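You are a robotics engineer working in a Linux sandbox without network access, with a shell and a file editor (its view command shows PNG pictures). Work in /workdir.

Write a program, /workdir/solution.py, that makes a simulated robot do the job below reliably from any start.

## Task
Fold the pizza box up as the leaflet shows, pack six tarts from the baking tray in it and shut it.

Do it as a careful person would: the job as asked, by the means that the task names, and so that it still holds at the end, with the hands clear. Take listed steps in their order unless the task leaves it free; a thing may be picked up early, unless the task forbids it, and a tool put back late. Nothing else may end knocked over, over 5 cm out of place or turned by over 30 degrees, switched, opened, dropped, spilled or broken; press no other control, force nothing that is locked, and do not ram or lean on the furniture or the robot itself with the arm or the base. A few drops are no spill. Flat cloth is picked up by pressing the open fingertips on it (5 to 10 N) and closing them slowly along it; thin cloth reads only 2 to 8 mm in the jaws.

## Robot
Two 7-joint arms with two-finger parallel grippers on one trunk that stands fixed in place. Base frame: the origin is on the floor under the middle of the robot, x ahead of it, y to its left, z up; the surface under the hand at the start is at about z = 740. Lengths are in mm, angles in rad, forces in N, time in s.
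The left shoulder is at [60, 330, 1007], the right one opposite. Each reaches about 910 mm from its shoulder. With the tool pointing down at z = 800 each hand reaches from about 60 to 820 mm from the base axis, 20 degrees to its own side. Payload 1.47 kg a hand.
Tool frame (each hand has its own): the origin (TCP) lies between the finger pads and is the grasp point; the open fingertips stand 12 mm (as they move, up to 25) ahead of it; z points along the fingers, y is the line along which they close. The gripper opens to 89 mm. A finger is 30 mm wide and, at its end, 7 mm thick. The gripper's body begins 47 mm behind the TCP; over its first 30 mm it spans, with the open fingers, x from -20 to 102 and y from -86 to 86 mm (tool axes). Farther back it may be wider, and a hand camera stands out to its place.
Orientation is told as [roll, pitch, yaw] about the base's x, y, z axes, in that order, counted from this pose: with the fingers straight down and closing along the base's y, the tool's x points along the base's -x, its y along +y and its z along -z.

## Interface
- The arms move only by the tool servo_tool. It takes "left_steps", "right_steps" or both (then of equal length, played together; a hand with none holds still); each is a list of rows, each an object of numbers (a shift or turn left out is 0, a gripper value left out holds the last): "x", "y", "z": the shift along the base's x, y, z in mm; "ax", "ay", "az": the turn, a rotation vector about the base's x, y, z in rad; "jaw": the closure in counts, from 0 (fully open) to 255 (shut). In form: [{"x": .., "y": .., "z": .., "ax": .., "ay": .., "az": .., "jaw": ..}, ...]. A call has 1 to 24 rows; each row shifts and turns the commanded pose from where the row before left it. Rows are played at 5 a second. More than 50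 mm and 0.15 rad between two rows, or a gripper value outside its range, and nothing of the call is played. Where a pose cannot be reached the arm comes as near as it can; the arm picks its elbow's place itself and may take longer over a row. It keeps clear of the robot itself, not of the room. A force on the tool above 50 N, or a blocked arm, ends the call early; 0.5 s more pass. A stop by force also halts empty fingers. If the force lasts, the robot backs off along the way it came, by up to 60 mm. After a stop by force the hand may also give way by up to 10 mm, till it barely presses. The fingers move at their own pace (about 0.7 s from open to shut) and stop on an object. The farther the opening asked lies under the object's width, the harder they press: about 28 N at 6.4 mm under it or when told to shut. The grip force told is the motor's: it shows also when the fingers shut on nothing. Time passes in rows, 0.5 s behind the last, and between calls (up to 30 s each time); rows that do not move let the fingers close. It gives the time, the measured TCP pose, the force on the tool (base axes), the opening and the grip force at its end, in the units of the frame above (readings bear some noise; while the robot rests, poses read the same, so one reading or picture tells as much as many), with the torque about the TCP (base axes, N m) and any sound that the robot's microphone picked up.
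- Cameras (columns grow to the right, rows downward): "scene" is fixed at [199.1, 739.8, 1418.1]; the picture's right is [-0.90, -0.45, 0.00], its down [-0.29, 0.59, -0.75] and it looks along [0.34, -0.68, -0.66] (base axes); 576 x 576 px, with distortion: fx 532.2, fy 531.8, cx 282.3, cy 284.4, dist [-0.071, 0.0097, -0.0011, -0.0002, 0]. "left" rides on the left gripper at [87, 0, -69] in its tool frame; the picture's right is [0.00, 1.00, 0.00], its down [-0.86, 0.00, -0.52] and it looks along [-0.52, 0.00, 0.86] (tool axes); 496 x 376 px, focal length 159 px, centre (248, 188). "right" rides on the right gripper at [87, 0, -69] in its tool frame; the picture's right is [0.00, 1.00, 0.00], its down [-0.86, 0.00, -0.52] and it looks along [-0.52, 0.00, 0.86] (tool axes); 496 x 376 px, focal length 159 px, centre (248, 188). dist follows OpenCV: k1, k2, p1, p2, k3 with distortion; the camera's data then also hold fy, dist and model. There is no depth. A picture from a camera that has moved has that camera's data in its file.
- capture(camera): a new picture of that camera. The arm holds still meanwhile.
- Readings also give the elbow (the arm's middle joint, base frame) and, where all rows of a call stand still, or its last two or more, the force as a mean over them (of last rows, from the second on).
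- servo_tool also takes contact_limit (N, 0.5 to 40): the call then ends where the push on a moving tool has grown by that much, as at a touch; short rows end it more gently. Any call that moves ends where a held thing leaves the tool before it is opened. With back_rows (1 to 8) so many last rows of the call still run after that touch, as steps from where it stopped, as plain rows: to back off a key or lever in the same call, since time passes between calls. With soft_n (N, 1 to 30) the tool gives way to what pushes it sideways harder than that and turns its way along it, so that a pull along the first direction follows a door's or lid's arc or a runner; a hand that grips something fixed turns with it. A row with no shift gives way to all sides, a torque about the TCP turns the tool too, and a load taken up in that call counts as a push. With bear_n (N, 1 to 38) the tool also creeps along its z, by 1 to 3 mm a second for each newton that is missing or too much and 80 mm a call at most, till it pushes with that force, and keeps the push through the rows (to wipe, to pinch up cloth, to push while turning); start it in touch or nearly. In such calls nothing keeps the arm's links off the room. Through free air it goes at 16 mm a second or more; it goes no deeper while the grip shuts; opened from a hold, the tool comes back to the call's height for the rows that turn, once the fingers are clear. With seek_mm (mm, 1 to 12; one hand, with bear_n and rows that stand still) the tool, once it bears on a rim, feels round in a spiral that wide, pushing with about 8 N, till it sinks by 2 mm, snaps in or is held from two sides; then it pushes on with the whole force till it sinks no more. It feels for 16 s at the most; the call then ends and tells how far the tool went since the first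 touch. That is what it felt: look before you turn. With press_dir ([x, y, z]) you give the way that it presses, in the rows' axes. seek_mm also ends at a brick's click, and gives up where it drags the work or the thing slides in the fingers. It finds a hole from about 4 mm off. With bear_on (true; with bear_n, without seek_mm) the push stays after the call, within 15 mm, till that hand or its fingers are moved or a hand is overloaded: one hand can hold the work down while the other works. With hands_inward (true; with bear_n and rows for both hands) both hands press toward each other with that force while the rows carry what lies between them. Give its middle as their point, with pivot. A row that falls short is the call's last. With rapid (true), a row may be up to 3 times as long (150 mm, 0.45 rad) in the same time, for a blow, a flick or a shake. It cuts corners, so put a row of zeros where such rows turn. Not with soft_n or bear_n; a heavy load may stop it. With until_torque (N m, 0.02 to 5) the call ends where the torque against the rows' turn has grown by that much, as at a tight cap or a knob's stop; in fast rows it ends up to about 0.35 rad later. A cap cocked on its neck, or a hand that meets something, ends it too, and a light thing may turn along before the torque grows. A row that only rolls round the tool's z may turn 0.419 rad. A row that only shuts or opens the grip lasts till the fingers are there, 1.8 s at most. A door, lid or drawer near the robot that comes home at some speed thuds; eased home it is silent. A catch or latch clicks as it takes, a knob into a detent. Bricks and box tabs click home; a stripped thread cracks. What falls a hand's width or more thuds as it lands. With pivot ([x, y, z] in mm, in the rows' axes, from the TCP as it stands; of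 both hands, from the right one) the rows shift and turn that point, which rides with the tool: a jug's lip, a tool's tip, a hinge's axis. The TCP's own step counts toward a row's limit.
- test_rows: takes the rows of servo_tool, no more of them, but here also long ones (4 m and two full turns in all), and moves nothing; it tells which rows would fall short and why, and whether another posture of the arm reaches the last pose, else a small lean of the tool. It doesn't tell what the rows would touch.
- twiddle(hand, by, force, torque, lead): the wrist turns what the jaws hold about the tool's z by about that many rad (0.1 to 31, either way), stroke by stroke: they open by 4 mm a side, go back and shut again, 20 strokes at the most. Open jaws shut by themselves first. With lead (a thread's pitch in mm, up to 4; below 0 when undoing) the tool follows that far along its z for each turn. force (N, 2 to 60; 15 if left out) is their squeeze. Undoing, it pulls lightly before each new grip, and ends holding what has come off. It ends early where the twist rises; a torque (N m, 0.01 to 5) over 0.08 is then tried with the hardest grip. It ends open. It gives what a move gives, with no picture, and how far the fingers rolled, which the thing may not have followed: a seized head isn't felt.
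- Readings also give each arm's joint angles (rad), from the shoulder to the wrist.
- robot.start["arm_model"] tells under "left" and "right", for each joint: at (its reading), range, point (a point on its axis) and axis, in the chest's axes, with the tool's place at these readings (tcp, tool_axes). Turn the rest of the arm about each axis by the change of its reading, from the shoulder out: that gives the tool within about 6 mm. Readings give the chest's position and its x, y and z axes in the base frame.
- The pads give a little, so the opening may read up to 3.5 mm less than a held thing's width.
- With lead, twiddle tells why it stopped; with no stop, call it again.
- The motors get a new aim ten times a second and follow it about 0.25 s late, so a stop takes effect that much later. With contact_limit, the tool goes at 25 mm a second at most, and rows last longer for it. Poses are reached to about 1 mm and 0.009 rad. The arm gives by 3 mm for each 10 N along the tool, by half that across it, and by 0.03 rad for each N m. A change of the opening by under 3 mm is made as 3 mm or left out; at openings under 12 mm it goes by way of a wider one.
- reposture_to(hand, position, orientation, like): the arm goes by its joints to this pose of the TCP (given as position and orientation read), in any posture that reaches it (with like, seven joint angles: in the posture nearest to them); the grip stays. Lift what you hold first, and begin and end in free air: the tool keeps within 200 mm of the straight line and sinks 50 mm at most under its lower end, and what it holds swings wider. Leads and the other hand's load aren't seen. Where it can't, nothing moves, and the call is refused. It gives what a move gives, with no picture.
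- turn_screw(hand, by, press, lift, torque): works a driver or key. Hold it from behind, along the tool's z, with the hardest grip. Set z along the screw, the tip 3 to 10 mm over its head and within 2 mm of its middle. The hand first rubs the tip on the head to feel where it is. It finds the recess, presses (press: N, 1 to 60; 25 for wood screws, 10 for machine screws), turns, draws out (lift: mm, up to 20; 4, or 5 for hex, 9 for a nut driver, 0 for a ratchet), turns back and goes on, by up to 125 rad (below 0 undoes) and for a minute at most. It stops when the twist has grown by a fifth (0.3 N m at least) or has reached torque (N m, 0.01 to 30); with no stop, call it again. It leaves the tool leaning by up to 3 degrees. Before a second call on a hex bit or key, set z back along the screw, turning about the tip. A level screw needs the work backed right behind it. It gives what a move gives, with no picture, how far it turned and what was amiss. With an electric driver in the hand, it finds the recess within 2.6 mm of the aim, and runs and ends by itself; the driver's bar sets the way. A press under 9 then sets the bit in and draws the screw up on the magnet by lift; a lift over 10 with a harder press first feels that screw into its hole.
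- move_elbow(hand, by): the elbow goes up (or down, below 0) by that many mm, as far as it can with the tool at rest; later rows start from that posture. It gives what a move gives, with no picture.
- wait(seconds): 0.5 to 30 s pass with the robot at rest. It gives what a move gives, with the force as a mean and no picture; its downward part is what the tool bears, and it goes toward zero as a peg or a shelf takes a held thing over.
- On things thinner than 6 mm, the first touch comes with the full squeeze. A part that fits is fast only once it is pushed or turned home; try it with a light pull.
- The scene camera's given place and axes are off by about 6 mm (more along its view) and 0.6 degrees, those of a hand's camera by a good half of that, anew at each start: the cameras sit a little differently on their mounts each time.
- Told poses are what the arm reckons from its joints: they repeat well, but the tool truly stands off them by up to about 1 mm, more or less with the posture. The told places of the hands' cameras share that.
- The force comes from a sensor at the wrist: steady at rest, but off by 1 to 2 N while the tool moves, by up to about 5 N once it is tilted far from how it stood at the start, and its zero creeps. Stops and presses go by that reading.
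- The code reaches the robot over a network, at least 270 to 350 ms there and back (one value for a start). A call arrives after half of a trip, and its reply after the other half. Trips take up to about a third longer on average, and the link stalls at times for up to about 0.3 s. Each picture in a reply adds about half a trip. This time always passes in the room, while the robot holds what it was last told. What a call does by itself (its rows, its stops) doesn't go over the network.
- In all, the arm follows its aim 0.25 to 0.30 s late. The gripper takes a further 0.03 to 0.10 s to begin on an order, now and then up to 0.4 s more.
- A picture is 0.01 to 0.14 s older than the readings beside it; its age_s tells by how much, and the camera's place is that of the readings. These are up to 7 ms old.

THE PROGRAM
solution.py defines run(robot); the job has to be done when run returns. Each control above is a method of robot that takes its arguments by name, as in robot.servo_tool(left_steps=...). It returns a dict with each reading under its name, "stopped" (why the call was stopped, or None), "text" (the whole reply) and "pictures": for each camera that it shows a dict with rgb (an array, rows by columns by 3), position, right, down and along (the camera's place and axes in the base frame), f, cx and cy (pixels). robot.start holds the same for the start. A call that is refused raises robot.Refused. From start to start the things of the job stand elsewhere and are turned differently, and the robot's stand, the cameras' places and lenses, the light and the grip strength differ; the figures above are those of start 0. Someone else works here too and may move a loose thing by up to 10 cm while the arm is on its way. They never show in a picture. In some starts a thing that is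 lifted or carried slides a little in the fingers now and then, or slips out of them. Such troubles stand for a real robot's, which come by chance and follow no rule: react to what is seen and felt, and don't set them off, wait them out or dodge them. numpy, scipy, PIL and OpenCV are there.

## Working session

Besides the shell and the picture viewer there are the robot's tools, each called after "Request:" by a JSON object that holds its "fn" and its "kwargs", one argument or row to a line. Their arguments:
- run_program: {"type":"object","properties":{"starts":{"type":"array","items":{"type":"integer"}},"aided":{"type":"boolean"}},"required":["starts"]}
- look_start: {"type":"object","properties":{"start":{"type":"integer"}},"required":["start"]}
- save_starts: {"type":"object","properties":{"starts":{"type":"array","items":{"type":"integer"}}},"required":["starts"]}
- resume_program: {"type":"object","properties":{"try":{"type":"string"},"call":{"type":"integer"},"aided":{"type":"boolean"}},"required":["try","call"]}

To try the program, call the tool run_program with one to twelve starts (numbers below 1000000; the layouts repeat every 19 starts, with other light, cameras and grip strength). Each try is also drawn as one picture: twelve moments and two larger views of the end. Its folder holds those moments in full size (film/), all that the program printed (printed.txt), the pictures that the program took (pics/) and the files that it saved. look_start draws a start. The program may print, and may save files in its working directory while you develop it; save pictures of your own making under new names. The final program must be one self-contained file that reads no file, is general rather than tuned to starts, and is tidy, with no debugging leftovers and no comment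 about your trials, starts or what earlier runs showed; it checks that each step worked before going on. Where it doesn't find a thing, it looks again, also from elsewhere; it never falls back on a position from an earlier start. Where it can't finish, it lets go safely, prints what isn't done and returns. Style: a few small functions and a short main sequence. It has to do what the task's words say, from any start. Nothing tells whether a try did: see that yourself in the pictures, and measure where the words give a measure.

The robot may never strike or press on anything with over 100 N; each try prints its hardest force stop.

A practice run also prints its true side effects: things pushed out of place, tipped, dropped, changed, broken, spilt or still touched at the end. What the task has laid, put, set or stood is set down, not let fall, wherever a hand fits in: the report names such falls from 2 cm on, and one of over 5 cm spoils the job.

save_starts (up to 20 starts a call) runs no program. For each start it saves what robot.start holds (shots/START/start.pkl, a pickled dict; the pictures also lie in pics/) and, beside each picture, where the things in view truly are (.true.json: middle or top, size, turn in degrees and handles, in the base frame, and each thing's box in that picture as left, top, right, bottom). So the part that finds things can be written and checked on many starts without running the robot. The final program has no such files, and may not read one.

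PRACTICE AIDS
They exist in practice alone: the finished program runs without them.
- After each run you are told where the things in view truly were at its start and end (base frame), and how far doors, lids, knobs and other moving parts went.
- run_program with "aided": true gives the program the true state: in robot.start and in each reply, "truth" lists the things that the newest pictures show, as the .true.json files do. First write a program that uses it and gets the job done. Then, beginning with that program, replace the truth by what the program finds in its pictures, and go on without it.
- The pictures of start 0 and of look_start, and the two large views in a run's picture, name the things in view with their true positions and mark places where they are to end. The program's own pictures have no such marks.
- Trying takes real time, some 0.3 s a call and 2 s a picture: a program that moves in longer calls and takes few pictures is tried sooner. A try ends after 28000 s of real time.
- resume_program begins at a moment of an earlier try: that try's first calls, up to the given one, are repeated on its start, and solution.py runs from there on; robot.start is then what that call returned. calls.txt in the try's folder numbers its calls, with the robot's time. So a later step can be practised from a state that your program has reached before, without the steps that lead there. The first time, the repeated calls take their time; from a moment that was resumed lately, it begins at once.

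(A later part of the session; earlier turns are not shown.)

Request:
{"fn": "run_program", "kwargs": {
  "starts": [15,16,17],
  "aided": true
}}

```text
start 15: the program ran to its end; ended at 81 s after 38 calls; force stops 0; side effects: none; picture: runs/092_start15/film.png
truly, at the start (base frame, mm): pizza box middle [562.0, 205.0, 741.0], turned -23.0 degrees; tart middle [611.0, -82.0, 754.0], turned -154.0 degrees; pizza box inside top [562.0, 206.0, 743.0], turned -23.0 degrees; tart middle [614.0, -165.0, 754.0], turned -97.0 degrees; tart middle [530.0, -168.0, 754.0], turned 149.0 degrees; tart middle [695.0, -79.0, 754.0], turned -40.0 degrees; tart middle [528.0, -85.0, 754.0], turned 92.0 degrees; tart middle [698.0, -162.0, 754.0], turned 17.0 degrees; pizza box left front ear middle [403.0, 134.0, 741.0], turned to -0.0 degrees (shut 90.0, open 0.0); pizza box left side middle [452.0, 251.0, 741.0], turned to 0.0 degrees (shut 90.0, open 0.0); pizza box front wall middle [513.0, 90.0, 741.0], turned to -0.0 degrees (shut 90.0, open 0.0); pizza box wall top middle [503.0, 66.0, 741.0], turned to 0.0 degrees (shut 90.0, open 0.0); pizza box inner wall middle [493.0, 43.0, 741.0], turned to 0.0 degrees (shut 90.0, open 0.0); pizza box left back ear middle [501.0, 365.0, 741.0], turned to 0.0 degrees (shut 90.0, open 0.0); pizza box back wall middle [610.0, 319.0, 741.0], turned to -0.0 degrees (shut 90.0, open 0.0); pizza box right front ear middle [622.0, 41.0, 741.0], turned to -0.0 degrees (shut 90.0, open 0.0)
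truly, at the end (base frame, mm): pizza box middle [486.0, 219.0, 741.0], turned -17.0 degrees; tart middle [611.0, -82.0, 754.0], turned -154.0 degrees; pizza box inside top [487.0, 221.0, 743.0], turned -17.0 degrees; tart middle [614.0, -165.0, 754.0], turned -97.0 degrees; tart middle [530.0, -168.0, 754.0], turned 149.0 degrees; tart middle [695.0, -79.0, 754.0], turned -40.0 degrees; tart middle [528.0, -85.0, 754.0], turned 92.0 degrees; tart middle [698.0, -162.0, 754.0], turned 17.0 degrees; pizza box front wall middle [449.0, 100.0, 742.0], turned to 0.0 degrees (shut 90.0, open 0.0); pizza box wall top middle [441.0, 76.0, 742.0], turned to 0.0 degrees (shut 90.0, open 0.0); pizza box back wall middle [523.0, 338.0, 741.0], turned to 0.0 degrees (shut 90.0, open 0.0); pizza box inner wall middle [434.0, 52.0, 742.0], turned to 0.0 degrees (shut 90.0, open 0.0); pizza box lid middle [559.0, 451.0, 741.0], turned to -0.0 degrees (shut 90.0, open 0.0); pizza box left front ear middle [335.0, 134.0, 742.0], turned to 0.1 degrees (shut 90.0, open 0.0); pizza box left back ear middle [409.0, 373.0, 742.0], turned to 0.3 degrees (shut 90.0, open 0.0); pizza box right front ear middle [562.0, 63.0, 742.0], turned to 0.0 degrees (shut 90.0, open 0.0)
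truly, parts that move: pizza box left front ear turns from 90 (shut) to 0 (open) degrees: -0 at the start, -0 to 0.1 on the way, 0.1 at the end; pizza box left side turns from 90 (shut) to 0 (open) degrees: 0 at the start, 0 to 0.2 on the way, 0.1 at the end; pizza box front wall turns from 90 (shut) to 0 (open) degrees: -0 at the start, -0 to -0 on the way, 0 at the end; pizza box wall top turns from 90 (shut) to 0 (open) degrees: 0 at the start, 0 to 0 on the way, 0 at the end; pizza box inner wall turns from 90 (shut) to 0 (open) degrees: 0 at the start, 0 to 0 on the way, 0 at the end; pizza box left back ear turns from 90 (shut) to 0 (open) degrees: 0 at the start, 0 to 0.3 on the way, 0.3 at the end; pizza box back wall turns from 90 (shut) to 0 (open) degrees: -0 at the start, -0 to -0 on the way, 0 at the end; pizza box right front ear turns from 90 (shut) to 0 (open) degrees: -0 at the start, -0 to -0 on the way, 0 at the end

start 16: the program ran to its end; ended at 84 s after 38 calls; force stops 0; side effects: none; picture: runs/092_start16/film.png
truly, at the start (base frame, mm): pizza box middle [528.0, 144.0, 741.0], turned -20.0 degrees; tart middle [676.0, -207.0, 754.0], turned 18.0 degrees; pizza box inside top [529.0, 146.0, 743.0], turned -20.0 degrees; tart middle [588.0, -128.0, 754.0], turned -153.0 degrees; tart middle [592.0, -211.0, 754.0], turned -96.0 degrees; tart middle [504.0, -132.0, 754.0], turned 93.0 degrees; tart middle [672.0, -125.0, 754.0], turned -39.0 degrees; tart middle [508.0, -215.0, 754.0], turned 150.0 degrees; rinse arm middle [605.0, -360.0, 762.0], turned 0.0 degrees; wash arm middle [605.0, -435.0, 764.0], turned 0.0 degrees; baking tray middle [590.0, -170.0, 744.0], turned 93.0 degrees; wash nozzle middle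 [495.0, -515.0, 764.0], turned -90.0 degrees; pizza box left front ear middle [373.0, 65.0, 741.0], turned to -0.0 degrees (shut 90.0, open 0.0); pizza box left side middle [416.0, 185.0, 741.0], turned to 0.0 degrees (shut 90.0, open 0.0); pizza box front wall middle [486.0, 27.0, 741.0], turned to -0.0 degrees (shut 90.0, open 0.0); wash nozzle middle [495.0, -565.0, 764.0], turned -90.0 degrees
truly, at the end (base frame, mm): pizza box middle [451.0, 173.0, 741.0], turned -18.0 degrees; tart middle [676.0, -207.0, 754.0], turned 18.0 degrees; pizza box inside top [452.0, 175.0, 743.0], turned -18.0 degrees; tart middle [588.0, -128.0, 754.0], turned -153.0 degrees; tart middle [592.0, -211.0, 754.0], turned -96.0 degrees; tart middle [504.0, -132.0, 754.0], turned 93.0 degrees; tart middle [672.0, -125.0, 754.0], turned -39.0 degrees; tart middle [508.0, -215.0, 754.0], turned 150.0 degrees; pizza box front wall middle [413.0, 55.0, 742.0], turned to 0.1 degrees (shut 90.0, open 0.0); pizza box wall top middle [406.0, 30.0, 742.0], turned to 0.0 degrees (shut 90.0, open 0.0); pizza box back wall middle [489.0, 292.0, 741.0], turned to 0.0 degrees (shut 90.0, open 0.0); pizza box inner wall middle [398.0, 6.0, 742.0], turned to 0.0 degrees (shut 90.0, open 0.0); pizza box lid middle [526.0, 405.0, 742.0], turned to -0.0 degrees (shut 90.0, open 0.0); pizza box right front ear middle [526.0, 16.0, 742.0], turned to 0.0 degrees (shut 90.0, open 0.0); pizza box left front ear middle [299.0, 89.0, 742.0], turned to 0.1 degrees (shut 90.0, open 0.0); pizza box left back ear middle [376.0, 327.0, 742.0], turned to 0.2 degrees (shut 90.0, open 0.0)
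truly, parts that move: pizza box left front ear turns from 90 (shut) to 0 (open) degrees: -0 at the start, -0 to 0.1 on the way, 0.1 at the end; pizza box left side turns from 90 (shut) to 0 (open) degrees: 0 at the start, 0 to 0.2 on the way, 0.1 at the end; pizza box front wall turns from 90 (shut) to 0 (open) degrees: -0 at the start, -0 to 0.1 on the way, 0.1 at the end; pizza box wall top turns from 90 (shut) to 0 (open) degrees: 0 at the start, 0 to 0 on the way, 0 at the end; pizza box right front ear turns from 90 (shut) to 0 (open) degrees: -0 at the start, -0 to -0 on the way, 0 at the end; pizza box inner wall turns from 90 (shut) to 0 (open) degrees: 0 at the start, 0 to 0 on the way, 0 at the end; pizza box right side turns from 90 (shut) to 0 (open) degrees: 0 at the start, 0 to 0.2 on the way, 0.2 at the end; pizza box back wall turns from 90 (shut) to 0 (open) degrees: -0 at the start, -0 to -0 on the way, 0 at the end

start 17: the program ran to its end; ended at 107 s after 50 calls; force stops 0; side effects: none; picture: runs/092_start17/film.png
truly, at the start (base frame, mm): pizza box middle [575.0, 205.0, 741.0], turned -23.0 degrees; tart middle [581.0, -73.0, 754.0], turned -154.0 degrees; pizza box inside top [576.0, 207.0, 743.0], turned -23.0 degrees; tart middle [583.0, -156.0, 754.0], turned -97.0 degrees; tart middle [499.0, -159.0, 754.0], turned 149.0 degrees; tart middle [667.0, -154.0, 754.0], turned 17.0 degrees; tart middle [665.0, -71.0, 754.0], turned -40.0 degrees; tart middle [497.0, -76.0, 754.0], turned 92.0 degrees; pizza box left front ear middle [416.0, 136.0, 741.0], turned to -0.0 degrees (shut 90.0, open 0.0); pizza box left side middle [466.0, 252.0, 741.0], turned to 0.0 degrees (shut 90.0, open 0.0); pizza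 box front wall middle [526.0, 91.0, 741.0], turned to -0.0 degrees (shut 90.0, open 0.0); pizza box wall top middle [516.0, 67.0, 741.0], turned to 0.0 degrees (shut 90.0, open 0.0); pizza box inner wall middle [506.0, 44.0, 741.0], turned to 0.0 degrees (shut 90.0, open 0.0); rinse arm middle [605.0, -310.0, 762.0], turned 0.0 degrees; baking tray middle [582.0, -115.0, 744.0], turned 92.0 degrees; pizza box left back ear middle [515.0, 366.0, 741.0], turned to 0.0 degrees (shut 90.0, open 0.0)
truly, at the end (base frame, mm): pizza box middle [457.0, 227.0, 741.0], turned -19.0 degrees; tart middle [581.0, -73.0, 754.0], turned -154.0 degrees; pizza box inside top [458.0, 229.0, 743.0], turned -19.0 degrees; tart middle [583.0, -156.0, 754.0], turned -97.0 degrees; tart middle [499.0, -159.0, 754.0], turned 149.0 degrees; tart middle [667.0, -154.0, 754.0], turned 17.0 degrees; tart middle [665.0, -71.0, 754.0], turned -40.0 degrees; tart middle [497.0, -76.0, 754.0], turned 92.0 degrees; pizza box front wall middle [417.0, 110.0, 742.0], turned to 0.1 degrees (shut 90.0, open 0.0); pizza box wall top middle [409.0, 85.0, 742.0], turned to 0.0 degrees (shut 90.0, open 0.0); pizza box back wall middle [498.0, 345.0, 741.0], turned to -0.0 degrees (shut 90.0, open 0.0); pizza box inner wall middle [401.0, 61.0, 742.0], turned to 0.0 degrees (shut 90.0, open 0.0); pizza box lid middle [536.0, 457.0, 741.0], turned to 0.0 degrees (shut 90.0, open 0.0); pizza box left front ear middle [304.0, 146.0, 742.0], turned to 0.0 degrees (shut 90.0, open 0.0); pizza box left back ear middle [385.0, 383.0, 742.0], turned to 0.3 degrees (shut 90.0, open 0.0); pizza box right front ear middle [529.0, 69.0, 742.0], turned to 0.0 degrees (shut 90.0, open 0.0)
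truly, parts that move: pizza box left front ear turns from 90 (shut) to 0 (open) degrees: -0 at the start, -0 to 0.1 on the way, 0 at the end; pizza box left side turns from 90 (shut) to 0 (open) degrees: 0 at the start, 0 to 0.2 on the way, 0.2 at the end; pizza box front wall turns from 90 (shut) to 0 (open) degrees: -0 at the start, -0 to 0.1 on the way, 0.1 at the end; pizza box wall top turns from 90 (shut) to 0 (open) degrees: 0 at the start, 0 to 0 on the way, 0 at the end; pizza box inner wall turns from 90 (shut) to 0 (open) degrees: 0 at the start, 0 to 0 on the way, 0 at the end; pizza box left back ear turns from 90 (shut) to 0 (open) degrees: 0 at the start, 0 to 0.3 on the way, 0.3 at the end; pizza box right front ear turns from 90 (shut) to 0 (open) degrees: -0 at the start, -0 to -0 on the way, 0 at the end; pizza box back wall turns from 90 (shut) to 0 (open) degrees: -0 at the start, -0 to -0 on the way, -0 at the end
```

```bash
cd /workdir && W=100 ./sm; for s in 15 16 17; do ./lg - $s | grep -E ' L [0-9]+,[0-9]+,76[4-7] ' | cut -c1-100; done
```

```text
## /workdir/runs/092_start15 0@0 
=== DONE 38 {'box': '486,219,741,y-17,t0'}
## /workdir/runs/092_start16 0@0 
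=== DONE 38 {'box': '451,173,741,y-18,t0'}
## /workdir/runs/092_start17 0@0 
=== DONE 50 {'box': '457,227,741,y-19,t0'}
18  L 272,249,765 F2,0,3 w8.8    
19  L 281,244,766 F0,0,0 w8.8    
20  L 354,174,766 F0,0,0 w8.8    box=529,216,742,y-16,t0
18  L 273,177,765 F2,0,5 w8.8    
19  L 281,173,766 F0,0,0 w8.8    
20  L 335,125,766 F0,0,0 w8.8    box=510,167,742,y-16,t0
18  L 284,257,765 F2,-0,3 w9.6    
19  L 292,252,766 F0,0,0 w9.6    
20  L 364,182,766 F0,0,0 w9.6    box=539,223,742,y-16,t0
```

```bash
cd /workdir && ls && wc -l src/*.py && cat mk && cat sm && cat dev.py
```

```text
dev.py
exp
geo.py
ik.py
lay.py
lg
lib0.py
lib1.py
mk
mont
off.py
ov
pics
runs
shots
sm
solution.py
src
start0
tmp
  225 src/a_base.py
  108 src/b_model.py
  224 src/c_vision.py
  127 src/d_job.py
  313 src/e_fold.py
  416 src/f_lid.py
 1413 total
#!/bin/bash
# mk [python lines appended]
cd /workdir; cat src/*.py dev.py > solution.py; for l in "$@"; do echo "$l" >> solution.py; done; python3 -c "import ast;ast.parse(open('solution.py').read())"
#!/bin/bash
# sm [run] : summary of all starts of a run
r=${1:-$(ls /workdir/runs | tail -1 | cut -c1-3)}
for d in $(ls -d /workdir/runs/${r}_*); do echo "## $d $(grep -o '=== STEP [0-9].*call [0-9]*' $d/log.txt | awk '{printf "%s@%s ",$3,$NF}')"; grep -E 'PRINT|=== (FAIL|DONE)|passed its|Error|blocked' $d/log.txt | cut -c1-${W:-150}; done

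# ======================================================================= development harness
import pickle as _pk, glob as _glob, builtins as _bi, traceback as _tb, time as _time
np.set_printoptions(precision=1,suppress=True,linewidth=200)
_LOG=open('log.txt','w')
def log(*a): _bi.print(*a,file=_LOG); _LOG.flush()
def print(*a): log('PRINT',*a); _bi.print(*[str(x)[:100] for x in a])
_SHORT={'left side':'LS','right side':'RS','left front ear':'LF','right front ear':'RF','left back ear':'LB','right back ear':'RB','front wall':'FW','wall top':'WT','inner wall':'IW','back wall':'BW','lid':'LID','left lid wing':'LW','right lid wing':'RW','lid flap':'FL','':'box'}
def tru(r): return {_SHORT.get(t['name'][10:],t['name'][10:]):t for t in r.get('truth',[]) if 'pizza' in t['name']}
class Rec:
    def __init__(s,robot,n=0): s.robot=robot; s.start=robot.start; s.n=n; s.Refused=robot.Refused; s.seen={}; s.truth=robot.start; s.pics=0
    def angs(s,r):
        T=tru(r); o=''
        new={k:round(t['now']) for k,t in T.items() if 'now' in t}
        for t in r.get('truth',[]):
            if t['name']=='tart':
                c=np.array(t['centre']); K=s.__dict__.setdefault('tarts',[])
                if not any(np.linalg.norm(c-k)<3 and abs(t['tilt']-tl)<8 for k,tl in K): K.append((c,t['tilt'])); o+=' T(%d,%d,%d%s)'%(*c,' t%d'%t['tilt'] if t['tilt']>4 else '')
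        if 'box' in T: new['box']='%d,%d,%d,y%d,t%d'%(*T['box']['centre'],T['box']['yaw'],T['box']['tilt'])
        o+=' '+' '.join('%s=%s'%(k,v) for k,v in sorted(new.items()) if (v!=s.seen.get(k,0) if k=='box' else abs(v-s.seen.get(k,0))>=2))
        for k,v in new.items():
            if k=='box' or abs(v-s.seen.get(k,0))>=2: s.seen[k]=v
        return o
    def __getattr__(s,name):
        def f(**kw):
            r=getattr(s.robot,name)(**kw); s.n+=1
            if 'truth' in r: s.truth=r
            o='%d %s'%(s.n,name.replace('servo_tool','').replace('capture','cap '+kw.get('camera','')))
            for h in HANDS:
                if h+'_steps' in kw and name=='servo_tool':
                    o+=' %s %d,%d,%d F%s w%.1f'%(h[0].upper(),*r[h+'_position'],','.join('%.0f'%(x+0) if abs(x)>=.5 else '0' for x in r[h+'_wrist_force']),r[h+'_width'])
                    if 40<r[h+'_width']<54: o+=' g%.1f'%r[h+'_gripper_force']
                    if SHOWQ: o+=' q '+' '.join('%.1f'%q for q in r[h+'_joint angles'])
            if name=='capture': _pk.dump((r['pictures'][kw['camera']],r.get('truth')),open('cap%03d.pkl'%s.n,'wb')) if KEEP else 0
            log(o,(r.get('stopped') or '').replace('stopped in ','STOP ').replace(' hand','').replace('the ','')[:48],r.get('heard') or '',s.angs(r))
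            return r
        return f
SHOWQ=False; KEEP=True
RESUME=None; STOP=None
def _state(job): return dict(cameras={h:(c.mount,c.card) for h,c in job.cameras.items()},box=job.box and (job.box.x,job.box.y,job.box.yaw,job.box.tilt,job.box.folds),aim={h:tuple(p) for h,p in job.arms.aim.items()},now={k:v for k,v in job.arms.now.items() if k!='pictures'},model=job.arms.model,rest={k:(tuple(v) if isinstance(v,Pose) else v) for k,v in job.__dict__.items() if k not in('robot','arms','cameras','box')})
def _bs(b): return '%.1f,%.1f,y%.1f '%(b.x,b.y,b.yaw)
_measure=Job.measure
def _m(job,hand,*cr,**kw):
    _pk.dump((_state(job),hand,cr),open('meas%03d.pkl'%job.robot.n,'wb'))
    b=_measure(job,hand,*cr,**kw); T=tru(job.robot.truth); e=''
    if 'box' in T: e='err %.1f %.1f %.1f'%(b.x-T['box']['centre'][0],b.y-T['box']['centre'][1],b.yaw-T['box']['yaw'])
    log('   MEAS',hand,_bs(b),e,' '.join('%s=%.0f'%(c,b.fold(c)) for c in cr),'q%.2f'%_Q[-1]); return b
Job.measure=_m
_fit=fit; _Q=[0]
def fit(*a,**k):
    r=_fit(*a,**k); _Q.append(r[1])
    if k.get('cameras'): log('   CAL',_bs(r[0]),'q%.2f'%r[1],[c.mount for c in k['cameras']])
    return r
def run(robot):
    first=0
    if RESUME:
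        st=_pk.load(open(_glob.glob('/workdir/runs/%s/step%d.pkl'%RESUME)[0],'rb')); first=RESUME[1]
        rec=Rec(robot,st['n']); job=Job.__new__(Job); job.robot=rec; job.__dict__.update({k:(Pose(*v) if isinstance(v,tuple) else v) for k,v in st['rest'].items()})
        job.arms=Arms.__new__(Arms); job.arms.__dict__.update(robot=rec,now=st['now'],model=st['model'],aim={h:Pose(*p) for h,p in st['aim'].items()},heard='')
        job.cameras={h:Camera(*c) for h,c in st['cameras'].items()}; job.box=Box(*st['box'])
    else: rec=Rec(robot); job=Job(rec)
    try:
        for i,(what,step) in list(enumerate(STEPS))[first:STOP]:
            _pk.dump(dict(_state(job),n=rec.n),open('step%d.pkl'%i,'wb')); log('=== STEP',i,what,'call',rec.n)
            if not persist(job,step): raise Trouble('gave up')
        _pk.dump(dict(_state(job),n=rec.n),open("step%d.pkl"%(i+1),"wb")); log("=== DONE",rec.n,rec.seen)
    except Exception as e:
        log('=== FAIL',''.join(_tb.format_exc().splitlines(True)[-7:])); 
        for c in ('left','right','scene'): rec.capture(camera=c)
```

```bash
cd /workdir && cat src/a_base.py src/b_model.py
```

```text
"""Fold a pizza box from its flat blank, pack six tarts in it and shut it.

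Lengths are in mm, angles in degrees and forces in N. The box frame has its origin on the table
under the middle of the bottom panel: u runs across the box, v from the front wall to the lid.
"""
import re
from contextlib import suppress
from dataclasses import dataclass, field, replace
from typing import NamedTuple

import cv2
import numpy as np
from scipy.spatial.transform import Rotation

HANDS = ("left", "right")
SHOULDER = {"left": np.array([60.0, 330.0, 1007.0]), "right": np.array([60.0, -330.0, 1007.0])}
WRIST, REACH = 265.0, 695.0           # from the TCP back to the wrist, and at most from there to the shoulder
TABLE = 740.0
UP = np.array([0.0, 0.0, 1.0])
OPEN = 88.7              # the widest opening of the jaws
SLACK = 8.7              # a narrow opening at which empty jaws never squeeze
FINGER = 15.0            # half a finger's width


class Trouble(Exception):
    """A step cannot be finished."""


# ---------------------------------------------------------------------------------- geometry

def sin(angle):
    return np.sin(np.radians(angle))


def cos(angle):
    return np.cos(np.radians(angle))


def turn(axis, angle):
    return Rotation.from_euler(axis, angle, degrees=True).as_matrix()


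def attitude(yaw, roll=0.0, pitch=0.0):
    """Tool axes: fingers down, turned by yaw, then tipped towards +y (roll) and -x (pitch)."""
    return turn("y", pitch) @ turn("x", roll) @ turn("z", yaw) @ np.diag([-1.0, 1.0, -1.0])


def tip_length(opening):
    """How far the fingertips stand ahead of the TCP."""
    return np.sqrt(55.0 ** 2 - (opening / 2 - 9) ** 2) - 30.1


class Pose(NamedTuple):
    tcp: np.ndarray
    axes: np.ndarray
    opening: float

    def shifted(self, by):
        return self._replace(tcp=self.tcp + by)

    def opened(self, opening):
        return self._replace(opening=opening)

    @property
    def tip(self):
        return self.tcp + self.axes[:, 2] * tip_length(self.opening)


def tip_at(point, axes, opening=SLACK, aside=0.0):
    """The pose that has the fingertips' middle, or the spot `aside` along the tool's y, at point."""
    return Pose(point - axes @ [0.0, aside, tip_length(opening)], axes, opening)


def leant(axes, towards, angle):
    """These tool axes with the fingers tipped towards a level direction."""
    hinge = np.cross(towards, UP)
    return Rotation.from_rotvec(np.radians(angle) * hinge / np.linalg.norm(hinge)).as_matrix() @ axes


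def reaching(hand, pose):
    """This pose, leant about its fingertips as far as it takes to be within the arm's reach."""
    for angle in range(31):
        trial = tip_at(pose.tip, leant(pose.axes, pose.tip - SHOULDER[hand], angle), pose.opening)
        if np.linalg.norm(trial.tcp - WRIST * trial.axes[:, 2] - SHOULDER[hand]) < REACH:
            break
    return trial


def twist_between(start, end):
    return Rotation.from_matrix(end.axes @ start.axes.T).as_rotvec()


def rows_needed(start, end, step):
    return int(np.ceil(max(np.linalg.norm(end.tcp - start.tcp) / step,
                           np.linalg.norm(twist_between(start, end)) / 0.12, 1)))


def between(start, end, count):
    """The poses of so many rows from start to end."""
    twist = twist_between(start, end)
    return [Pose(start.tcp + (end.tcp - start.tcp) * share,
                 Rotation.from_rotvec(twist * share).as_matrix() @ start.axes, end.opening)
            for share in np.arange(1, count + 1) / count]


# -------------------------------------------------------------------------------------- arms

class Arms:
    """Both arms, moved through absolute poses."""

    JOINT_GIVE = np.array([1.7, 1.15, 1.2, 1.45, 0.9, 0.4, 0.0]) * 1e-6   # rad for each N mm

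    def __init__(self, robot):
        self.robot, self.now, self.model = robot, robot.start, robot.start["arm_model"]
        self.aim = {hand: self.pose(hand) for hand in HANDS}
        self.heard = ""

    def pose(self, hand):
        axes = Rotation.from_euler("xyz", self.now[hand + "_orientation"]).as_matrix()
        return Pose(np.array(self.now[hand + "_position"], float), axes @ attitude(0),
                    self.width(hand))

    def width(self, hand):
        return float(self.now[hand + "_width"])

    def squeeze(self, hand):
        return float(self.now[hand + "_gripper_force"])

    def force(self, hand):
        return np.array(self.now[hand + "_wrist_force"], float)

    def give(self, hand):
        """The matrix that tells how far the tool yields to a force in the present posture."""
        model = self.model[hand]
        axes, shift, joints = np.eye(3), np.zeros(3), []
        for axis, point, zero, angle in zip(np.array(model["axis"]), np.array(model["point"]),
                                            model["at"], self.now[hand + "_joint angles"]):
            joints.append((axes @ axis, axes @ point + shift))
            bend = Rotation.from_rotvec(axis * (angle - zero)).as_matrix()
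            axes, shift = axes @ bend, shift + axes @ (point - bend @ point)
        tcp = axes @ np.array(model["tcp"]) + shift
        levers = np.array([np.cross(axis, tcp - point) for axis, point in joints])
        return levers.T @ (self.JOINT_GIVE[:, None] * levers) + 0.18 * np.eye(3)

    def wait(self, seconds):
        self.note(self.robot.wait(seconds=seconds))

    def note(self, reply):
        self.now = reply
        self.heard += reply.get("heard") or ""

    def rows(self, hand, poses):
        rows, last = [], self.aim[hand]
        for pose in poses:
            row = dict(zip(("x", "y", "z", "ax", "ay", "az"),
                           np.r_[pose.tcp - last.tcp, twist_between(last, pose)].tolist()))
            if pose.opening != last.opening:
                row["jaw"] = int(np.clip(round(255 * (1 - pose.opening / OPEN)), 0, 255))
            rows.append(row)
            last = pose
        return rows

    def plan(self, paths, step, count):
        """Cut paths of equally many poses into rows, so that the hands pass their poses together."""
        plan = {hand: [self.aim[hand]] for hand in paths}
        for goals in zip(*paths.values()):
            rows = max(count, *(rows_needed(plan[hand][-1], goal, step) for hand, goal in zip(paths, goals)))
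            for hand, goal in zip(paths, goals):
                plan[hand] += between(plan[hand][-1], goal, rows)
        return {hand: poses[1:] for hand, poses in plan.items()}

    def move(self, paths, step=40.0, count=1, touch=None):
        """Move the hands along their lists of poses, in `count` rows or more to each pose.

        With `touch` the move ends where the push has grown by so much; it then returns False.
        """
        plan = self.plan(paths, step, count)
        while any(plan.values()):
            steps = {hand + "_steps": self.rows(hand, poses[:24]) for hand, poses in plan.items()}
            self.note(self.robot.servo_tool(**steps, **({"contact_limit": touch} if touch else {})))
            stop = self.now["stopped"]
            if not stop:
                self.aim.update({hand: poses[:24][-1] for hand, poses in plan.items()})
                plan = {hand: poses[24:] for hand, poses in plan.items()}
                self.check_arrival(plan)
                continue
            done = int((re.findall(r"row (\d+)", stop) or [1])[0]) - 1
            rest = {hand: poses[done:] or poses[-1:] for hand, poses in plan.items()}
            size = len(next(iter(rest.values())))
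            rest = {hand: rest.get(hand, [self.aim[hand]] * size) for hand in HANDS}
            self.aim = {hand: self.pose(hand) for hand in HANDS}
            if "held thing left" in stop:
                plan = self.plan(rest, 40.0, 1)
            elif touch:
                self.move({hand: poses[:1] for hand, poses in rest.items() if hand not in paths})
                return False
            else:
                raise Trouble("a move was stopped: " + stop)
        return True

    def check_arrival(self, hands):
        for hand in hands:
            pose, aim = self.pose(hand), self.aim[hand]
            error = np.linalg.norm(np.r_[pose.tcp - aim.tcp, 100 * twist_between(pose, aim)])
            if error > (48 if np.linalg.norm(self.force(hand)) > 4 else 10):
                self.aim.update({hand: self.pose(hand).opened(self.aim[hand].opening) for hand in hands})
                raise Trouble("the %s hand does not reach its place" % hand)

    def go(self, hand, *path, **options):
        return self.move({hand: list(path)}, **options)

    def settle(self, hand, *path, **options):
        """Move through free air, and count further moves from where the hand then reads."""
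        self.go(hand, *path, path[-1], **options)
        self.aim[hand] = self.aim[hand]._replace(tcp=self.pose(hand).tcp)

    def land(self, hand, contact, press, above=20.0):
        """Come down on the table or the card so gently that nothing bounces, and press on it."""
        self.settle(hand, contact.shifted(UP * above), contact.shifted(UP * 5), step=25)
        free, sink = self.force(hand), -self.give(hand) @ UP
        pushes = np.linspace(0, 1, 9 if press > 10 else 4) ** 1.5 * min(press, 0.8 * press + 1)
        self.go(hand, contact.shifted(UP * 3.5), contact.shifted(UP * 2),
                *[contact.shifted(sink * push) for push in pushes], count=2)
        if press > 10:
            self.go(hand, self.aim[hand].shifted(self.give(hand) @ (self.force(hand) - free - UP * press)), count=2)

# ----------------------------------------------------------------------------------- the box

CARD = 2.7               # thickness
HALF_U, HALF_V = 96.5, 101.5          # the creases round the bottom panel
SIDE_EDGE, EAR_CREASE = 142.0, 98.5
TOP_CREASE, INNER_CREASE, FRONT_EDGE = -146.4, -153.4, -197.0
LID_CREASE, WING_CREASE, FLAP_CREASE, FLAP_EDGE = 146.9, 91.4, 340.0, 378.0
RIM = 47.8               # height of the finished front wall
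TART, TART_TOP = 52.0, 23.0           # a tart's width, and its rim's height over the table
NEAR, FAR = -1, 1        # the signs of u
FRONT, BACK = -1, 1      # the signs of v


class Panel(NamedTuple):
    parent: object
    crease: tuple        # a point of the crease, on the flat blank
    axis: tuple          # the panel folds up about this direction
    outline: list


def strip(start, end, half, half_at_end=None):
    far = half_at_end or half
    return [(-half, start), (half, start), (far, end), (-far, end)]


def blank_panels():
    panels = {
        "bottom": Panel(None, (0, 0), (1, 0), strip(-HALF_V, HALF_V, HALF_U)),
        "front": Panel("bottom", (0, -HALF_V), (-1, 0), strip(-HALF_V, TOP_CREASE, 97.5)),
        "top": Panel("front", (0, TOP_CREASE), (-1, 0), strip(TOP_CREASE, INNER_CREASE, 94.5)),
        "inner": Panel("top", (0, INNER_CREASE), (-1, 0), strip(INNER_CREASE, FRONT_EDGE, 94, 91.5)),
        "back": Panel("bottom", (0, HALF_V), (1, 0), strip(HALF_V, LID_CREASE, 97)),
        "lid": Panel("back", (0, LID_CREASE), (1, 0), strip(LID_CREASE, FLAP_CREASE, 92.5)),
        "flap": Panel("lid", (0, FLAP_CREASE), (1, 0), strip(FLAP_CREASE, FLAP_EDGE, 88, 76))}
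    side = [(HALF_U, -EAR_CREASE), (SIDE_EDGE, -EAR_CREASE), (SIDE_EDGE, EAR_CREASE),
            (HALF_U, EAR_CREASE)]
    wing = [(91.4, 153.5), (98.5, 154), (106.4, 159), (115.4, 169), (122.4, 180), (129.6, 193.5),
            (129.6, 320.5), (91.4, 334)]
    tab = [(37, FRONT_EDGE), (38.5, -200), (69.5, -200), (71, FRONT_EDGE)]
    for su in (NEAR, FAR):
        for name, parent, crease, outline in (("side", "bottom", HALF_U, side),
                                              ("wing", "lid", WING_CREASE, wing),
                                              ("tab", "inner", 0, tab)):
            panels[name, su] = Panel(parent, (su * crease, 0), (0, -su),
                                     [(su * u, v) for u, v in outline])
        for sv, end in ((FRONT, 157.2), (BACK, 151.8)):
            ear = [(100, EAR_CREASE), (140.4, EAR_CREASE), (140.4, end - 19), (130.5, end), (100, end)]
            panels["ear", su, sv] = Panel(("side", su), (0, sv * EAR_CREASE), (sv, 0),
                                          [(su * u, sv * v) for u, v in ear])
    return panels


PANELS = blank_panels()


@dataclass(frozen=True)
class Box:
    """Where the box is, how far it is tipped over its front edge, and its creases' angles."""
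    x: float
    y: float
    yaw: float
    tilt: float = 0.0
    folds: dict = field(default_factory=dict)

    def folded(self, folds):
        return replace(self, folds={**self.folds, **folds})

    def fold(self, name):
        return self.folds.get(name, 0.0)

    def loose(self, others=()):
        """The creases that have been bent and are not locked, and these others."""
        locked = ("front", "top", "inner", "side") if self.fold("inner") > 80 else ()
        return [name for name in PANELS if name in others or name in self.folds
                and name not in locked and name[0] not in locked]

    @property
    def axes(self):
        return turn("z", self.yaw) @ turn("x", self.tilt)

    def way(self, u, v, h=0.0):
        return self.axes @ [u, v, h]

    def at(self, u, v, h=0.0):
        edge = HALF_V + CARD / 2
        return [self.x, self.y, TABLE] + turn("z", self.yaw) @ [0, -edge, 0] + self.way(u, v + edge, h)

    def holds(self, point):
        """Whether a point lies over the bottom panel."""
        return np.abs((point - self.at(0, 0)) @ self.axes)[:2].max() < HALF_U

    def facing(self, yaw, roll=0.0, pitch=0.0):
        return self.axes @ attitude(yaw, roll, pitch)

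    def panel(self, name):
        """The axes and origin that carry a point of the flat blank's middle plane to its place."""
        parent, crease, axis, _ = PANELS[name]
        if parent is None:
            return self.axes, self.at(0, 0, CARD / 2)
        axes, origin = self.panel(parent)
        bend = Rotation.from_rotvec(np.radians(self.fold(name)) * np.r_[axis, 0]).as_matrix()
        return axes @ bend, origin + axes @ (np.eye(3) - bend) @ np.r_[crease, 0]

    def on(self, name, u, v, h=0.0):
        axes, origin = self.panel(name)
        return origin + axes @ [u, v, h]
```

```bash
cd /workdir && cat src/c_vision.py src/d_job.py
```

```text
# ------------------------------------------------------------------------------------ vision

def edge_samples(outline, spacing=6.0):
    """Points along an outline, each with a neighbour that has the panel on its left."""
    corners = np.array(outline, float)
    if cv2.contourArea(corners.astype("f4"), oriented=True) < 0:
        corners = corners[::-1]
    pairs = []
    for start, end in zip(corners, np.roll(corners, -1, axis=0)):
        length = np.linalg.norm(end - start)
        count = max(1, int(length / spacing))
        for share in (np.arange(count) + 0.5) / count:
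            point = start + (end - start) * share
            pairs.append((point, point + (end - start) / length))
    return np.array(pairs)


SAMPLES = {name: edge_samples(panel.outline) for name, panel in PANELS.items()}


def within(outline, points):
    """Which of the points lie within a convex outline."""
    corners = np.array(outline, float)
    edges = np.roll(corners, -1, axis=0) - corners
    offsets = points[:, None] - corners
    sides = edges[:, 0] * offsets[..., 1] - edges[:, 1] * offsets[..., 0]
    return (sides >= 0).all(1) | (sides <= 0).all(1)


@dataclass
class Camera:
    """What is learnt of a hand's camera: its mount's error (mm, degrees) and the card's warmth."""
    mount: np.ndarray
    card: float


def warmth(rgb):
    """log(red / blue), which tells card and tarts from the table and the robot in any shade."""
    return np.log(rgb[..., 0] / rgb[..., 2])


def smooth(picture):
    return cv2.GaussianBlur(np.asarray(picture["rgb"], "f4"), (0, 0), 0.7) + 2.0


def new_camera(picture):
    white_gripper = smooth(picture)[-25:, 170:330]
    return Camera(np.zeros(6), float(np.median(warmth(white_gripper))) + 0.52)


class View:
    """A picture of a hand's camera."""

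    CONTRAST = 0.3       # the card is at least so much warmer than the table

    def __init__(self, picture, camera):
        self.camera, self.rgb = camera, smooth(picture)
        self.told_place = np.array(picture["position"], float)
        self.told_axes = np.array([picture[key] for key in ("right", "down", "along")], float)
        self.focal, self.centre = picture["f"], np.array([picture["cx"], picture["cy"]]) - 0.5
        self.warmth = warmth(self.rgb) - camera.card
        self.card = np.clip(1 + self.warmth / self.CONTRAST, 0, 1)
        self.excess = self.rgb[..., 0] - np.exp(camera.card - 0.4).astype("f4") * self.rgb[..., 2]

    def pose(self):
        """The camera's place and axes, corrected for its mount."""
        mount = self.camera.mount
        return (self.told_place + mount[:3] @ self.told_axes,
                Rotation.from_rotvec(np.radians(mount[3:])).as_matrix() @ self.told_axes)

    def project(self, points):
        place, axes = self.pose()
        local = (points - place) @ axes.T
        return self.centre + self.focal * local[..., :2] / np.maximum(local[..., 2:], 1.0)

    def shows(self, pixels, margin=2):
        return ((pixels > margin) & (pixels < 2 * self.centre - margin)).all(-1)

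    def read(self, image, pixels):
        pixels = np.clip(pixels, -9, 9999).astype("f4").reshape(len(pixels), -1, 2)
        return cv2.remap(image, pixels, None, cv2.INTER_LINEAR, borderMode=cv2.BORDER_REPLICATE)

    def faces(self, box):
        """For each panel the axes and origin of the face that is turned to the camera."""
        place, faces = self.pose()[0], {}
        for name in PANELS:
            axes, origin = box.panel(name)
            lift = np.clip((place - origin) @ axes[:, 2], -CARD / 2, CARD / 2)
            faces[name] = axes, origin + axes[:, 2] * lift
        return faces

    def covers(self, box, pixels):
        """Which of the pixels the box would cover."""
        place, axes = self.pose()
        rays = np.c_[(pixels - self.centre) / self.focal, np.ones(len(pixels))] @ axes
        covered = np.zeros(len(pixels), bool)
        for name, (face, origin) in self.faces(box).items():
            eye, local = (place - origin) @ face, rays @ face
            depth = -eye[2] / np.where(np.abs(local[:, 2]) < 1e-9, 1e-9, local[:, 2])
            covered |= (depth > 0) & within(PANELS[name].outline, eye[:2] + local[:, :2] * depth[:, None])
        return covered

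    def edge_points(self, box):
        """The places of all edge samples, each with its neighbour."""
        return np.concatenate([origin + SAMPLES[name] @ axes[:, :2].T
                               for name, (axes, origin) in self.faces(box).items()])

    def edges(self, box):
        return self.project(self.edge_points(box))

    def silhouette(self, box):
        """The samples on the box's expected outline: their numbers, pixels and outward normals."""
        edges = self.edges(box)
        pixels, along = edges[:, 0], edges[:, 1] - edges[:, 0]
        normals = along[:, ::-1] * [1, -1] / (np.linalg.norm(along, axis=1, keepdims=True) + 1e-9)
        probes = pixels + normals * np.array([-4.0, -1.0, 1.0, 4.0])[:, None, None]
        covered = self.covers(box, probes.reshape(-1, 2)).reshape(4, -1)
        keep = (covered[0] == covered[1]) & (covered[2] == covered[3]) & (covered[0] != covered[3])
        keep = np.flatnonzero(keep & self.shows(pixels, 5))
        return keep, pixels[keep], normals[keep] * np.where(covered[0, keep], 1, -1)[:, None]

    def find_edges(self, pixels, normals, reach):
        """How far along each normal the card ends, and whether such an edge is seen at all."""
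        offsets = np.arange(-reach - 3, reach + 3.1, 0.5)
        lines = pixels[:, None] + normals[:, None] * offsets[:, None]
        steps = cv2.filter2D(self.read(self.card, lines), -1, np.array([[1.0] * 6 + [0] + [-1.0] * 6]) / 6)
        steps[:, :6] = steps[:, -6:] = 0
        best = (steps - 0.15 * np.abs(offsets) / reach).argmax(1)
        slope = np.maximum(-np.gradient(self.read(self.excess, lines), axis=1), 0) ** 2
        slope *= np.abs(np.arange(len(offsets)) - best[:, None]) <= 4
        return slope @ offsets / (slope.sum(1) + 1e-9), steps[np.arange(len(best)), best] > 0.35


def fit(views, box, creases=(), cameras=(), reaches=(12, 12, 6, 3, 3)):
    """Fit the box's outline to the views: its place, and if asked these creases and the mounts.

    Returns the box and the share of its outline that was seen where it should be.
    """
    guess = np.r_[box.x, box.y, box.yaw, [box.fold(name) for name in creases], np.zeros(6 * len(cameras))]
    spread = np.r_[30, 30, 8, [15] * len(creases), [5, 5, 5, 0.6, 0.6, 0.6] * len(cameras)]

    def apply(values):
        for camera, mount in zip(cameras, values[3 + len(creases):].reshape(-1, 6)):
            camera.mount = mount
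        return replace(box, x=values[0], y=values[1], yaw=values[2]).folded(dict(zip(creases, values[3:])))

    def heights(values, outlines):
        trial = apply(values)
        return np.concatenate([(view.edges(trial)[keep, 0] * normals).sum(1)
                               for view, (keep, _, normals) in zip(views, outlines)])

    values = np.concatenate([guess[:3 + len(creases)]] + [camera.mount for camera in cameras])
    for reach in reaches:
        outlines = [view.silhouette(apply(values)) for view in views]
        if min(len(keep) for keep, _, _ in outlines) < 10:
            return box, 0.0
        gaps, seen = map(np.concatenate, zip(*[view.find_edges(pixels, normals, reach)
                                               for view, (_, pixels, normals) in zip(views, outlines)]))
        base = heights(values, outlines)
        slopes = np.array([heights(values + 0.01 * unit, outlines) - base for unit in np.eye(len(values))]).T / 0.01
        change = np.zeros(len(values))
        for scale in np.geomspace(reach, reach / 5, 6):
            weights = seen / (1 + ((gaps - slopes @ change) / scale) ** 2) ** 2
            change = np.linalg.solve(slopes.T @ (weights[:, None] * slopes) + np.diag(4 / spread ** 2),
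                                     slopes.T @ (weights * gaps) + 4 * (guess - values) / spread ** 2)
        values = values + change
    return apply(values), np.mean(seen & (np.abs(gaps - slopes @ change) < 1.5))


def search(view, box, span=130.0, swing=36.0):
    """The place within `span` and `swing` of this one where the box's outline shows best."""
    keep, _, normals = view.silhouette(box)
    if len(keep) < 10:
        return box
    place, axes = view.pose()
    points = view.edge_points(box)[keep[::2], 0]
    across = np.cross(np.cross(points - place, normals[::2] @ axes[:2]), points - place)
    across *= 12 / np.linalg.norm(across, axis=1, keepdims=True)
    probes = np.r_[points - across, points + across] - [box.x, box.y, 0]
    steps = np.arange(-span, span + 1, 10.0)
    spots = np.array([[box.x + x, box.y + y, 0] for x in steps for y in steps])
    best = (-np.inf, box)
    for yaw in np.arange(-swing, swing + 1, 4.0):
        pixels = view.project(spots[:, None] + probes @ turn("z", yaw).T)
        card = (view.read(view.card, pixels) - 0.5) * view.shows(pixels)
        score = card[:, :len(points)].sum(1) - card[:, len(points):].sum(1)
        x, y, _ = spots[score.argmax()]
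        if score.max() > best[0]:
            best = (score.max(), replace(box, x=x, y=y, yaw=box.yaw + yaw))
    return best[1]


def likeliest(view, boxes, favour=0):
    """The box that explains the picture best; the first may miss so many more pixels."""
    pixels = np.mgrid[2:view.card.shape[1]:4, 2:view.card.shape[0]:4].reshape(2, -1).T.astype(float)
    card = view.read(view.card, pixels)[:, 0] > 0.5
    misses = [np.sum(view.covers(box, pixels) != card) for box in boxes]
    misses[0] -= favour
    return boxes[int(np.argmin(misses))]


def find_tarts(view, middle, span):
    """The middles of the tarts' tops that the view shows within `span` of a place."""
    cell = max(1.0, span / 150)
    steps = np.arange(-span, span + 0.1, cell)
    grid = np.stack(np.broadcast_arrays(middle[0] + steps[:, None], middle[1] + steps, TABLE + TART_TOP), -1)
    pixels = view.project(grid)
    red, _, blue = np.moveaxis(view.read(view.rgb, pixels), -1, 0)
    pastry = (np.clip((red - np.exp(view.camera.card + 0.1) * blue) / 35, 0, 1) * view.shows(pixels)).astype("f4")
    around = np.arange(-int(32 / cell), int(32 / cell) + 1) * cell
    radius = np.hypot(*np.meshgrid(around, around))

    def mean(inner, outer):
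        ring = ((radius >= inner) & (radius < outer)).astype("f4")
        return cv2.filter2D(pastry, -1, ring / ring.sum())

    score = (mean(18, TART / 2) - mean(TART / 2, 32)) * (mean(0, 20) > 0.5)
    tarts = []
    while score.max() > 0.2:
        peak = grid[np.unravel_index(score.argmax(), score.shape)]
        tarts.append(peak)
        score[np.linalg.norm(grid - peak, axis=-1) < 0.85 * TART] = 0
    return tarts

# ----------------------------------------------------------------------------------- looking

class Job:
    """The robot, its cameras and what is known of the box and the tray."""

    def __init__(self, robot):
        self.robot, self.arms = robot, Arms(robot)
        self.cameras = {hand: new_camera(robot.start["pictures"][hand]) for hand in HANDS}
        self.box = None
        self.tray = []           # where the tarts were first seen
        self.packed = []         # the slots of the box that have been filled
        self.holder = None       # the hand that holds the box
        self.pressing = None     # its pose, while it presses the box straight down
        self.source = None       # the pose at which the last tart was taken

    def view(self, hand, pose=None):
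        if pose is not None:
            self.arms.go(hand, *[reaching(hand, pose)] * 2)
        return View(self.robot.capture(camera=hand)["pictures"][hand], self.cameras[hand])

    def lookouts(self, hand, creases):
        """Poses from which this hand sees the box and these creases, the best first."""
        box = self.box
        u = 5 if ("side", FAR) in creases else -40
        v = 130 if hand == "left" else -110
        height = 270 if box.fold("back") > 15 else 150
        return [Pose(box.at(u + du, v + dv, height + dh), box.facing(180), SLACK)
                for du, dv, dh in ((0, 0, 0), (40, -20, 70), (-30, 30, 120))]

    def measure(self, hand, *creases, states=({},)):
        """Look at the box and bring it up to date.

        These creases may be far from where they were, and the box may be in any of these states.
        """
        for pose in self.lookouts(hand, creases):
            view = self.view(hand, pose)
            for moved in (False, True):
                guesses = [self.box.folded(state) for state in states]
                box = likeliest(view, [fit([view], search(view, guess) if moved else guess)[0] for guess in guesses])
                for name in creases:
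                    box = likeliest(view, [box] + [box.folded({name: angle}) for angle in range(-10, 121, 10)], 12)
                box, share = fit([view], box, box.loose(creases), reaches=(8, 6, 3, 3))
                if share > 0.45:
                    self.box = box
                    return box
        raise Trouble("the box is not to be seen")


def other(hand):
    return HANDS[hand == "left"]


def attempts(what, count=3):
    """Count tries at a step; the caller leaves the loop once the step has worked."""
    yield from range(count)
    raise Trouble(what)


def find_blank(job):
    camera, guess = job.cameras["left"], Box(540, 220, 0)
    stations = [Pose(np.array([x, y, TABLE + 300]), attitude(90), OPEN) for x, y in ((450, 250), (550, 100), (500, 400))]
    for station in [None] + stations:
        view = job.view("left", station)
        box, share = fit([view], search(view, guess, 240, 72), cameras=[camera])
        if share > 0.6:
            job.box = box
            return
        camera.mount = np.zeros(6)
    raise Trouble("the blank is not to be seen")


def near(point, others, distance):
    return any(np.linalg.norm(point[:2] - other[:2]) < distance for other in others)


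def survey(job, wanted):
    """Look over the table until two views agree on so many tarts outside the box."""
    middle = np.mean(job.tray, axis=0)[:2] if job.tray else np.array([620.0, -120.0])
    sightings, tarts = [], []
    for dx, dy, height in ((-60, -30, 230), (-50, 50, 230), (-110, 140, 290), (-20, -90, 260),
                           (-150, -40, 290), (-60, 0, 330), (-160, 220, 300)):
        station = np.array([min(middle[0] + dx, 630), middle[1] + dy, TABLE + height])
        view = job.view("right", Pose(station, attitude(180), SLACK))
        seen = [tart for tart in find_tarts(view, middle, 330) if not job.box.holds(tart)]
        tarts += [tart for tart in seen if near(tart, sightings, 15) and not near(tart, tarts, 35)]
        sightings += seen
        if len(tarts) >= wanted:
            break
        if seen and not job.tray:
            middle = np.median(sightings, axis=0)[:2]
    return tarts


def find_tray(job):
    aside = Pose(np.array([430.0, -300.0, TABLE + 260]), attitude(-90), SLACK)
    job.arms.go("right", aside)
    tarts = survey(job, 6)
    job.arms.go("right", aside)
    if len(tarts) < 6:
        raise Trouble("six tarts are not to be seen")
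    job.tray = sorted(tarts, key=lambda tart: np.linalg.norm(tart - np.median(tarts, axis=0)))[:6]


def tray_edge(job):
    """The y of the tray's edge on the box's side."""
    return max(tart[1] for tart in job.tray) + 45


def calibrate(job):
    """Learn how the cameras sit on the hands, from views of the flat blank."""
    arms = job.arms
    for _ in attempts("the cameras' views of the blank do not agree"):
        box = job.box
        views = []
        for yaw, u in ((180, 0), (135, -20), (90, 0)):
            arms.move({"left": [Pose(box.at(u, 150, 130), box.facing(yaw), SLACK)] * 2,
                       "right": [Pose(box.at(u, -130, 130), box.facing(-yaw), SLACK)] * 2})
            views += [job.view(hand) for hand in HANDS]
        box, _ = fit(views[:1], search(views[0], box))
        job.box, share = fit(views, box, cameras=list(job.cameras.values()), reaches=(16, 12, 8, 6, 3, 3))
        if share > 0.6:
            break
    for view in views[:2]:
        bottom = np.array([job.box.at(u, v) for u in (-50, 0, 50) for v in (-50, -25, 0, 25, 50)])
        view.camera.card += float(np.median(view.read(view.warmth, view.project(bottom))))
```

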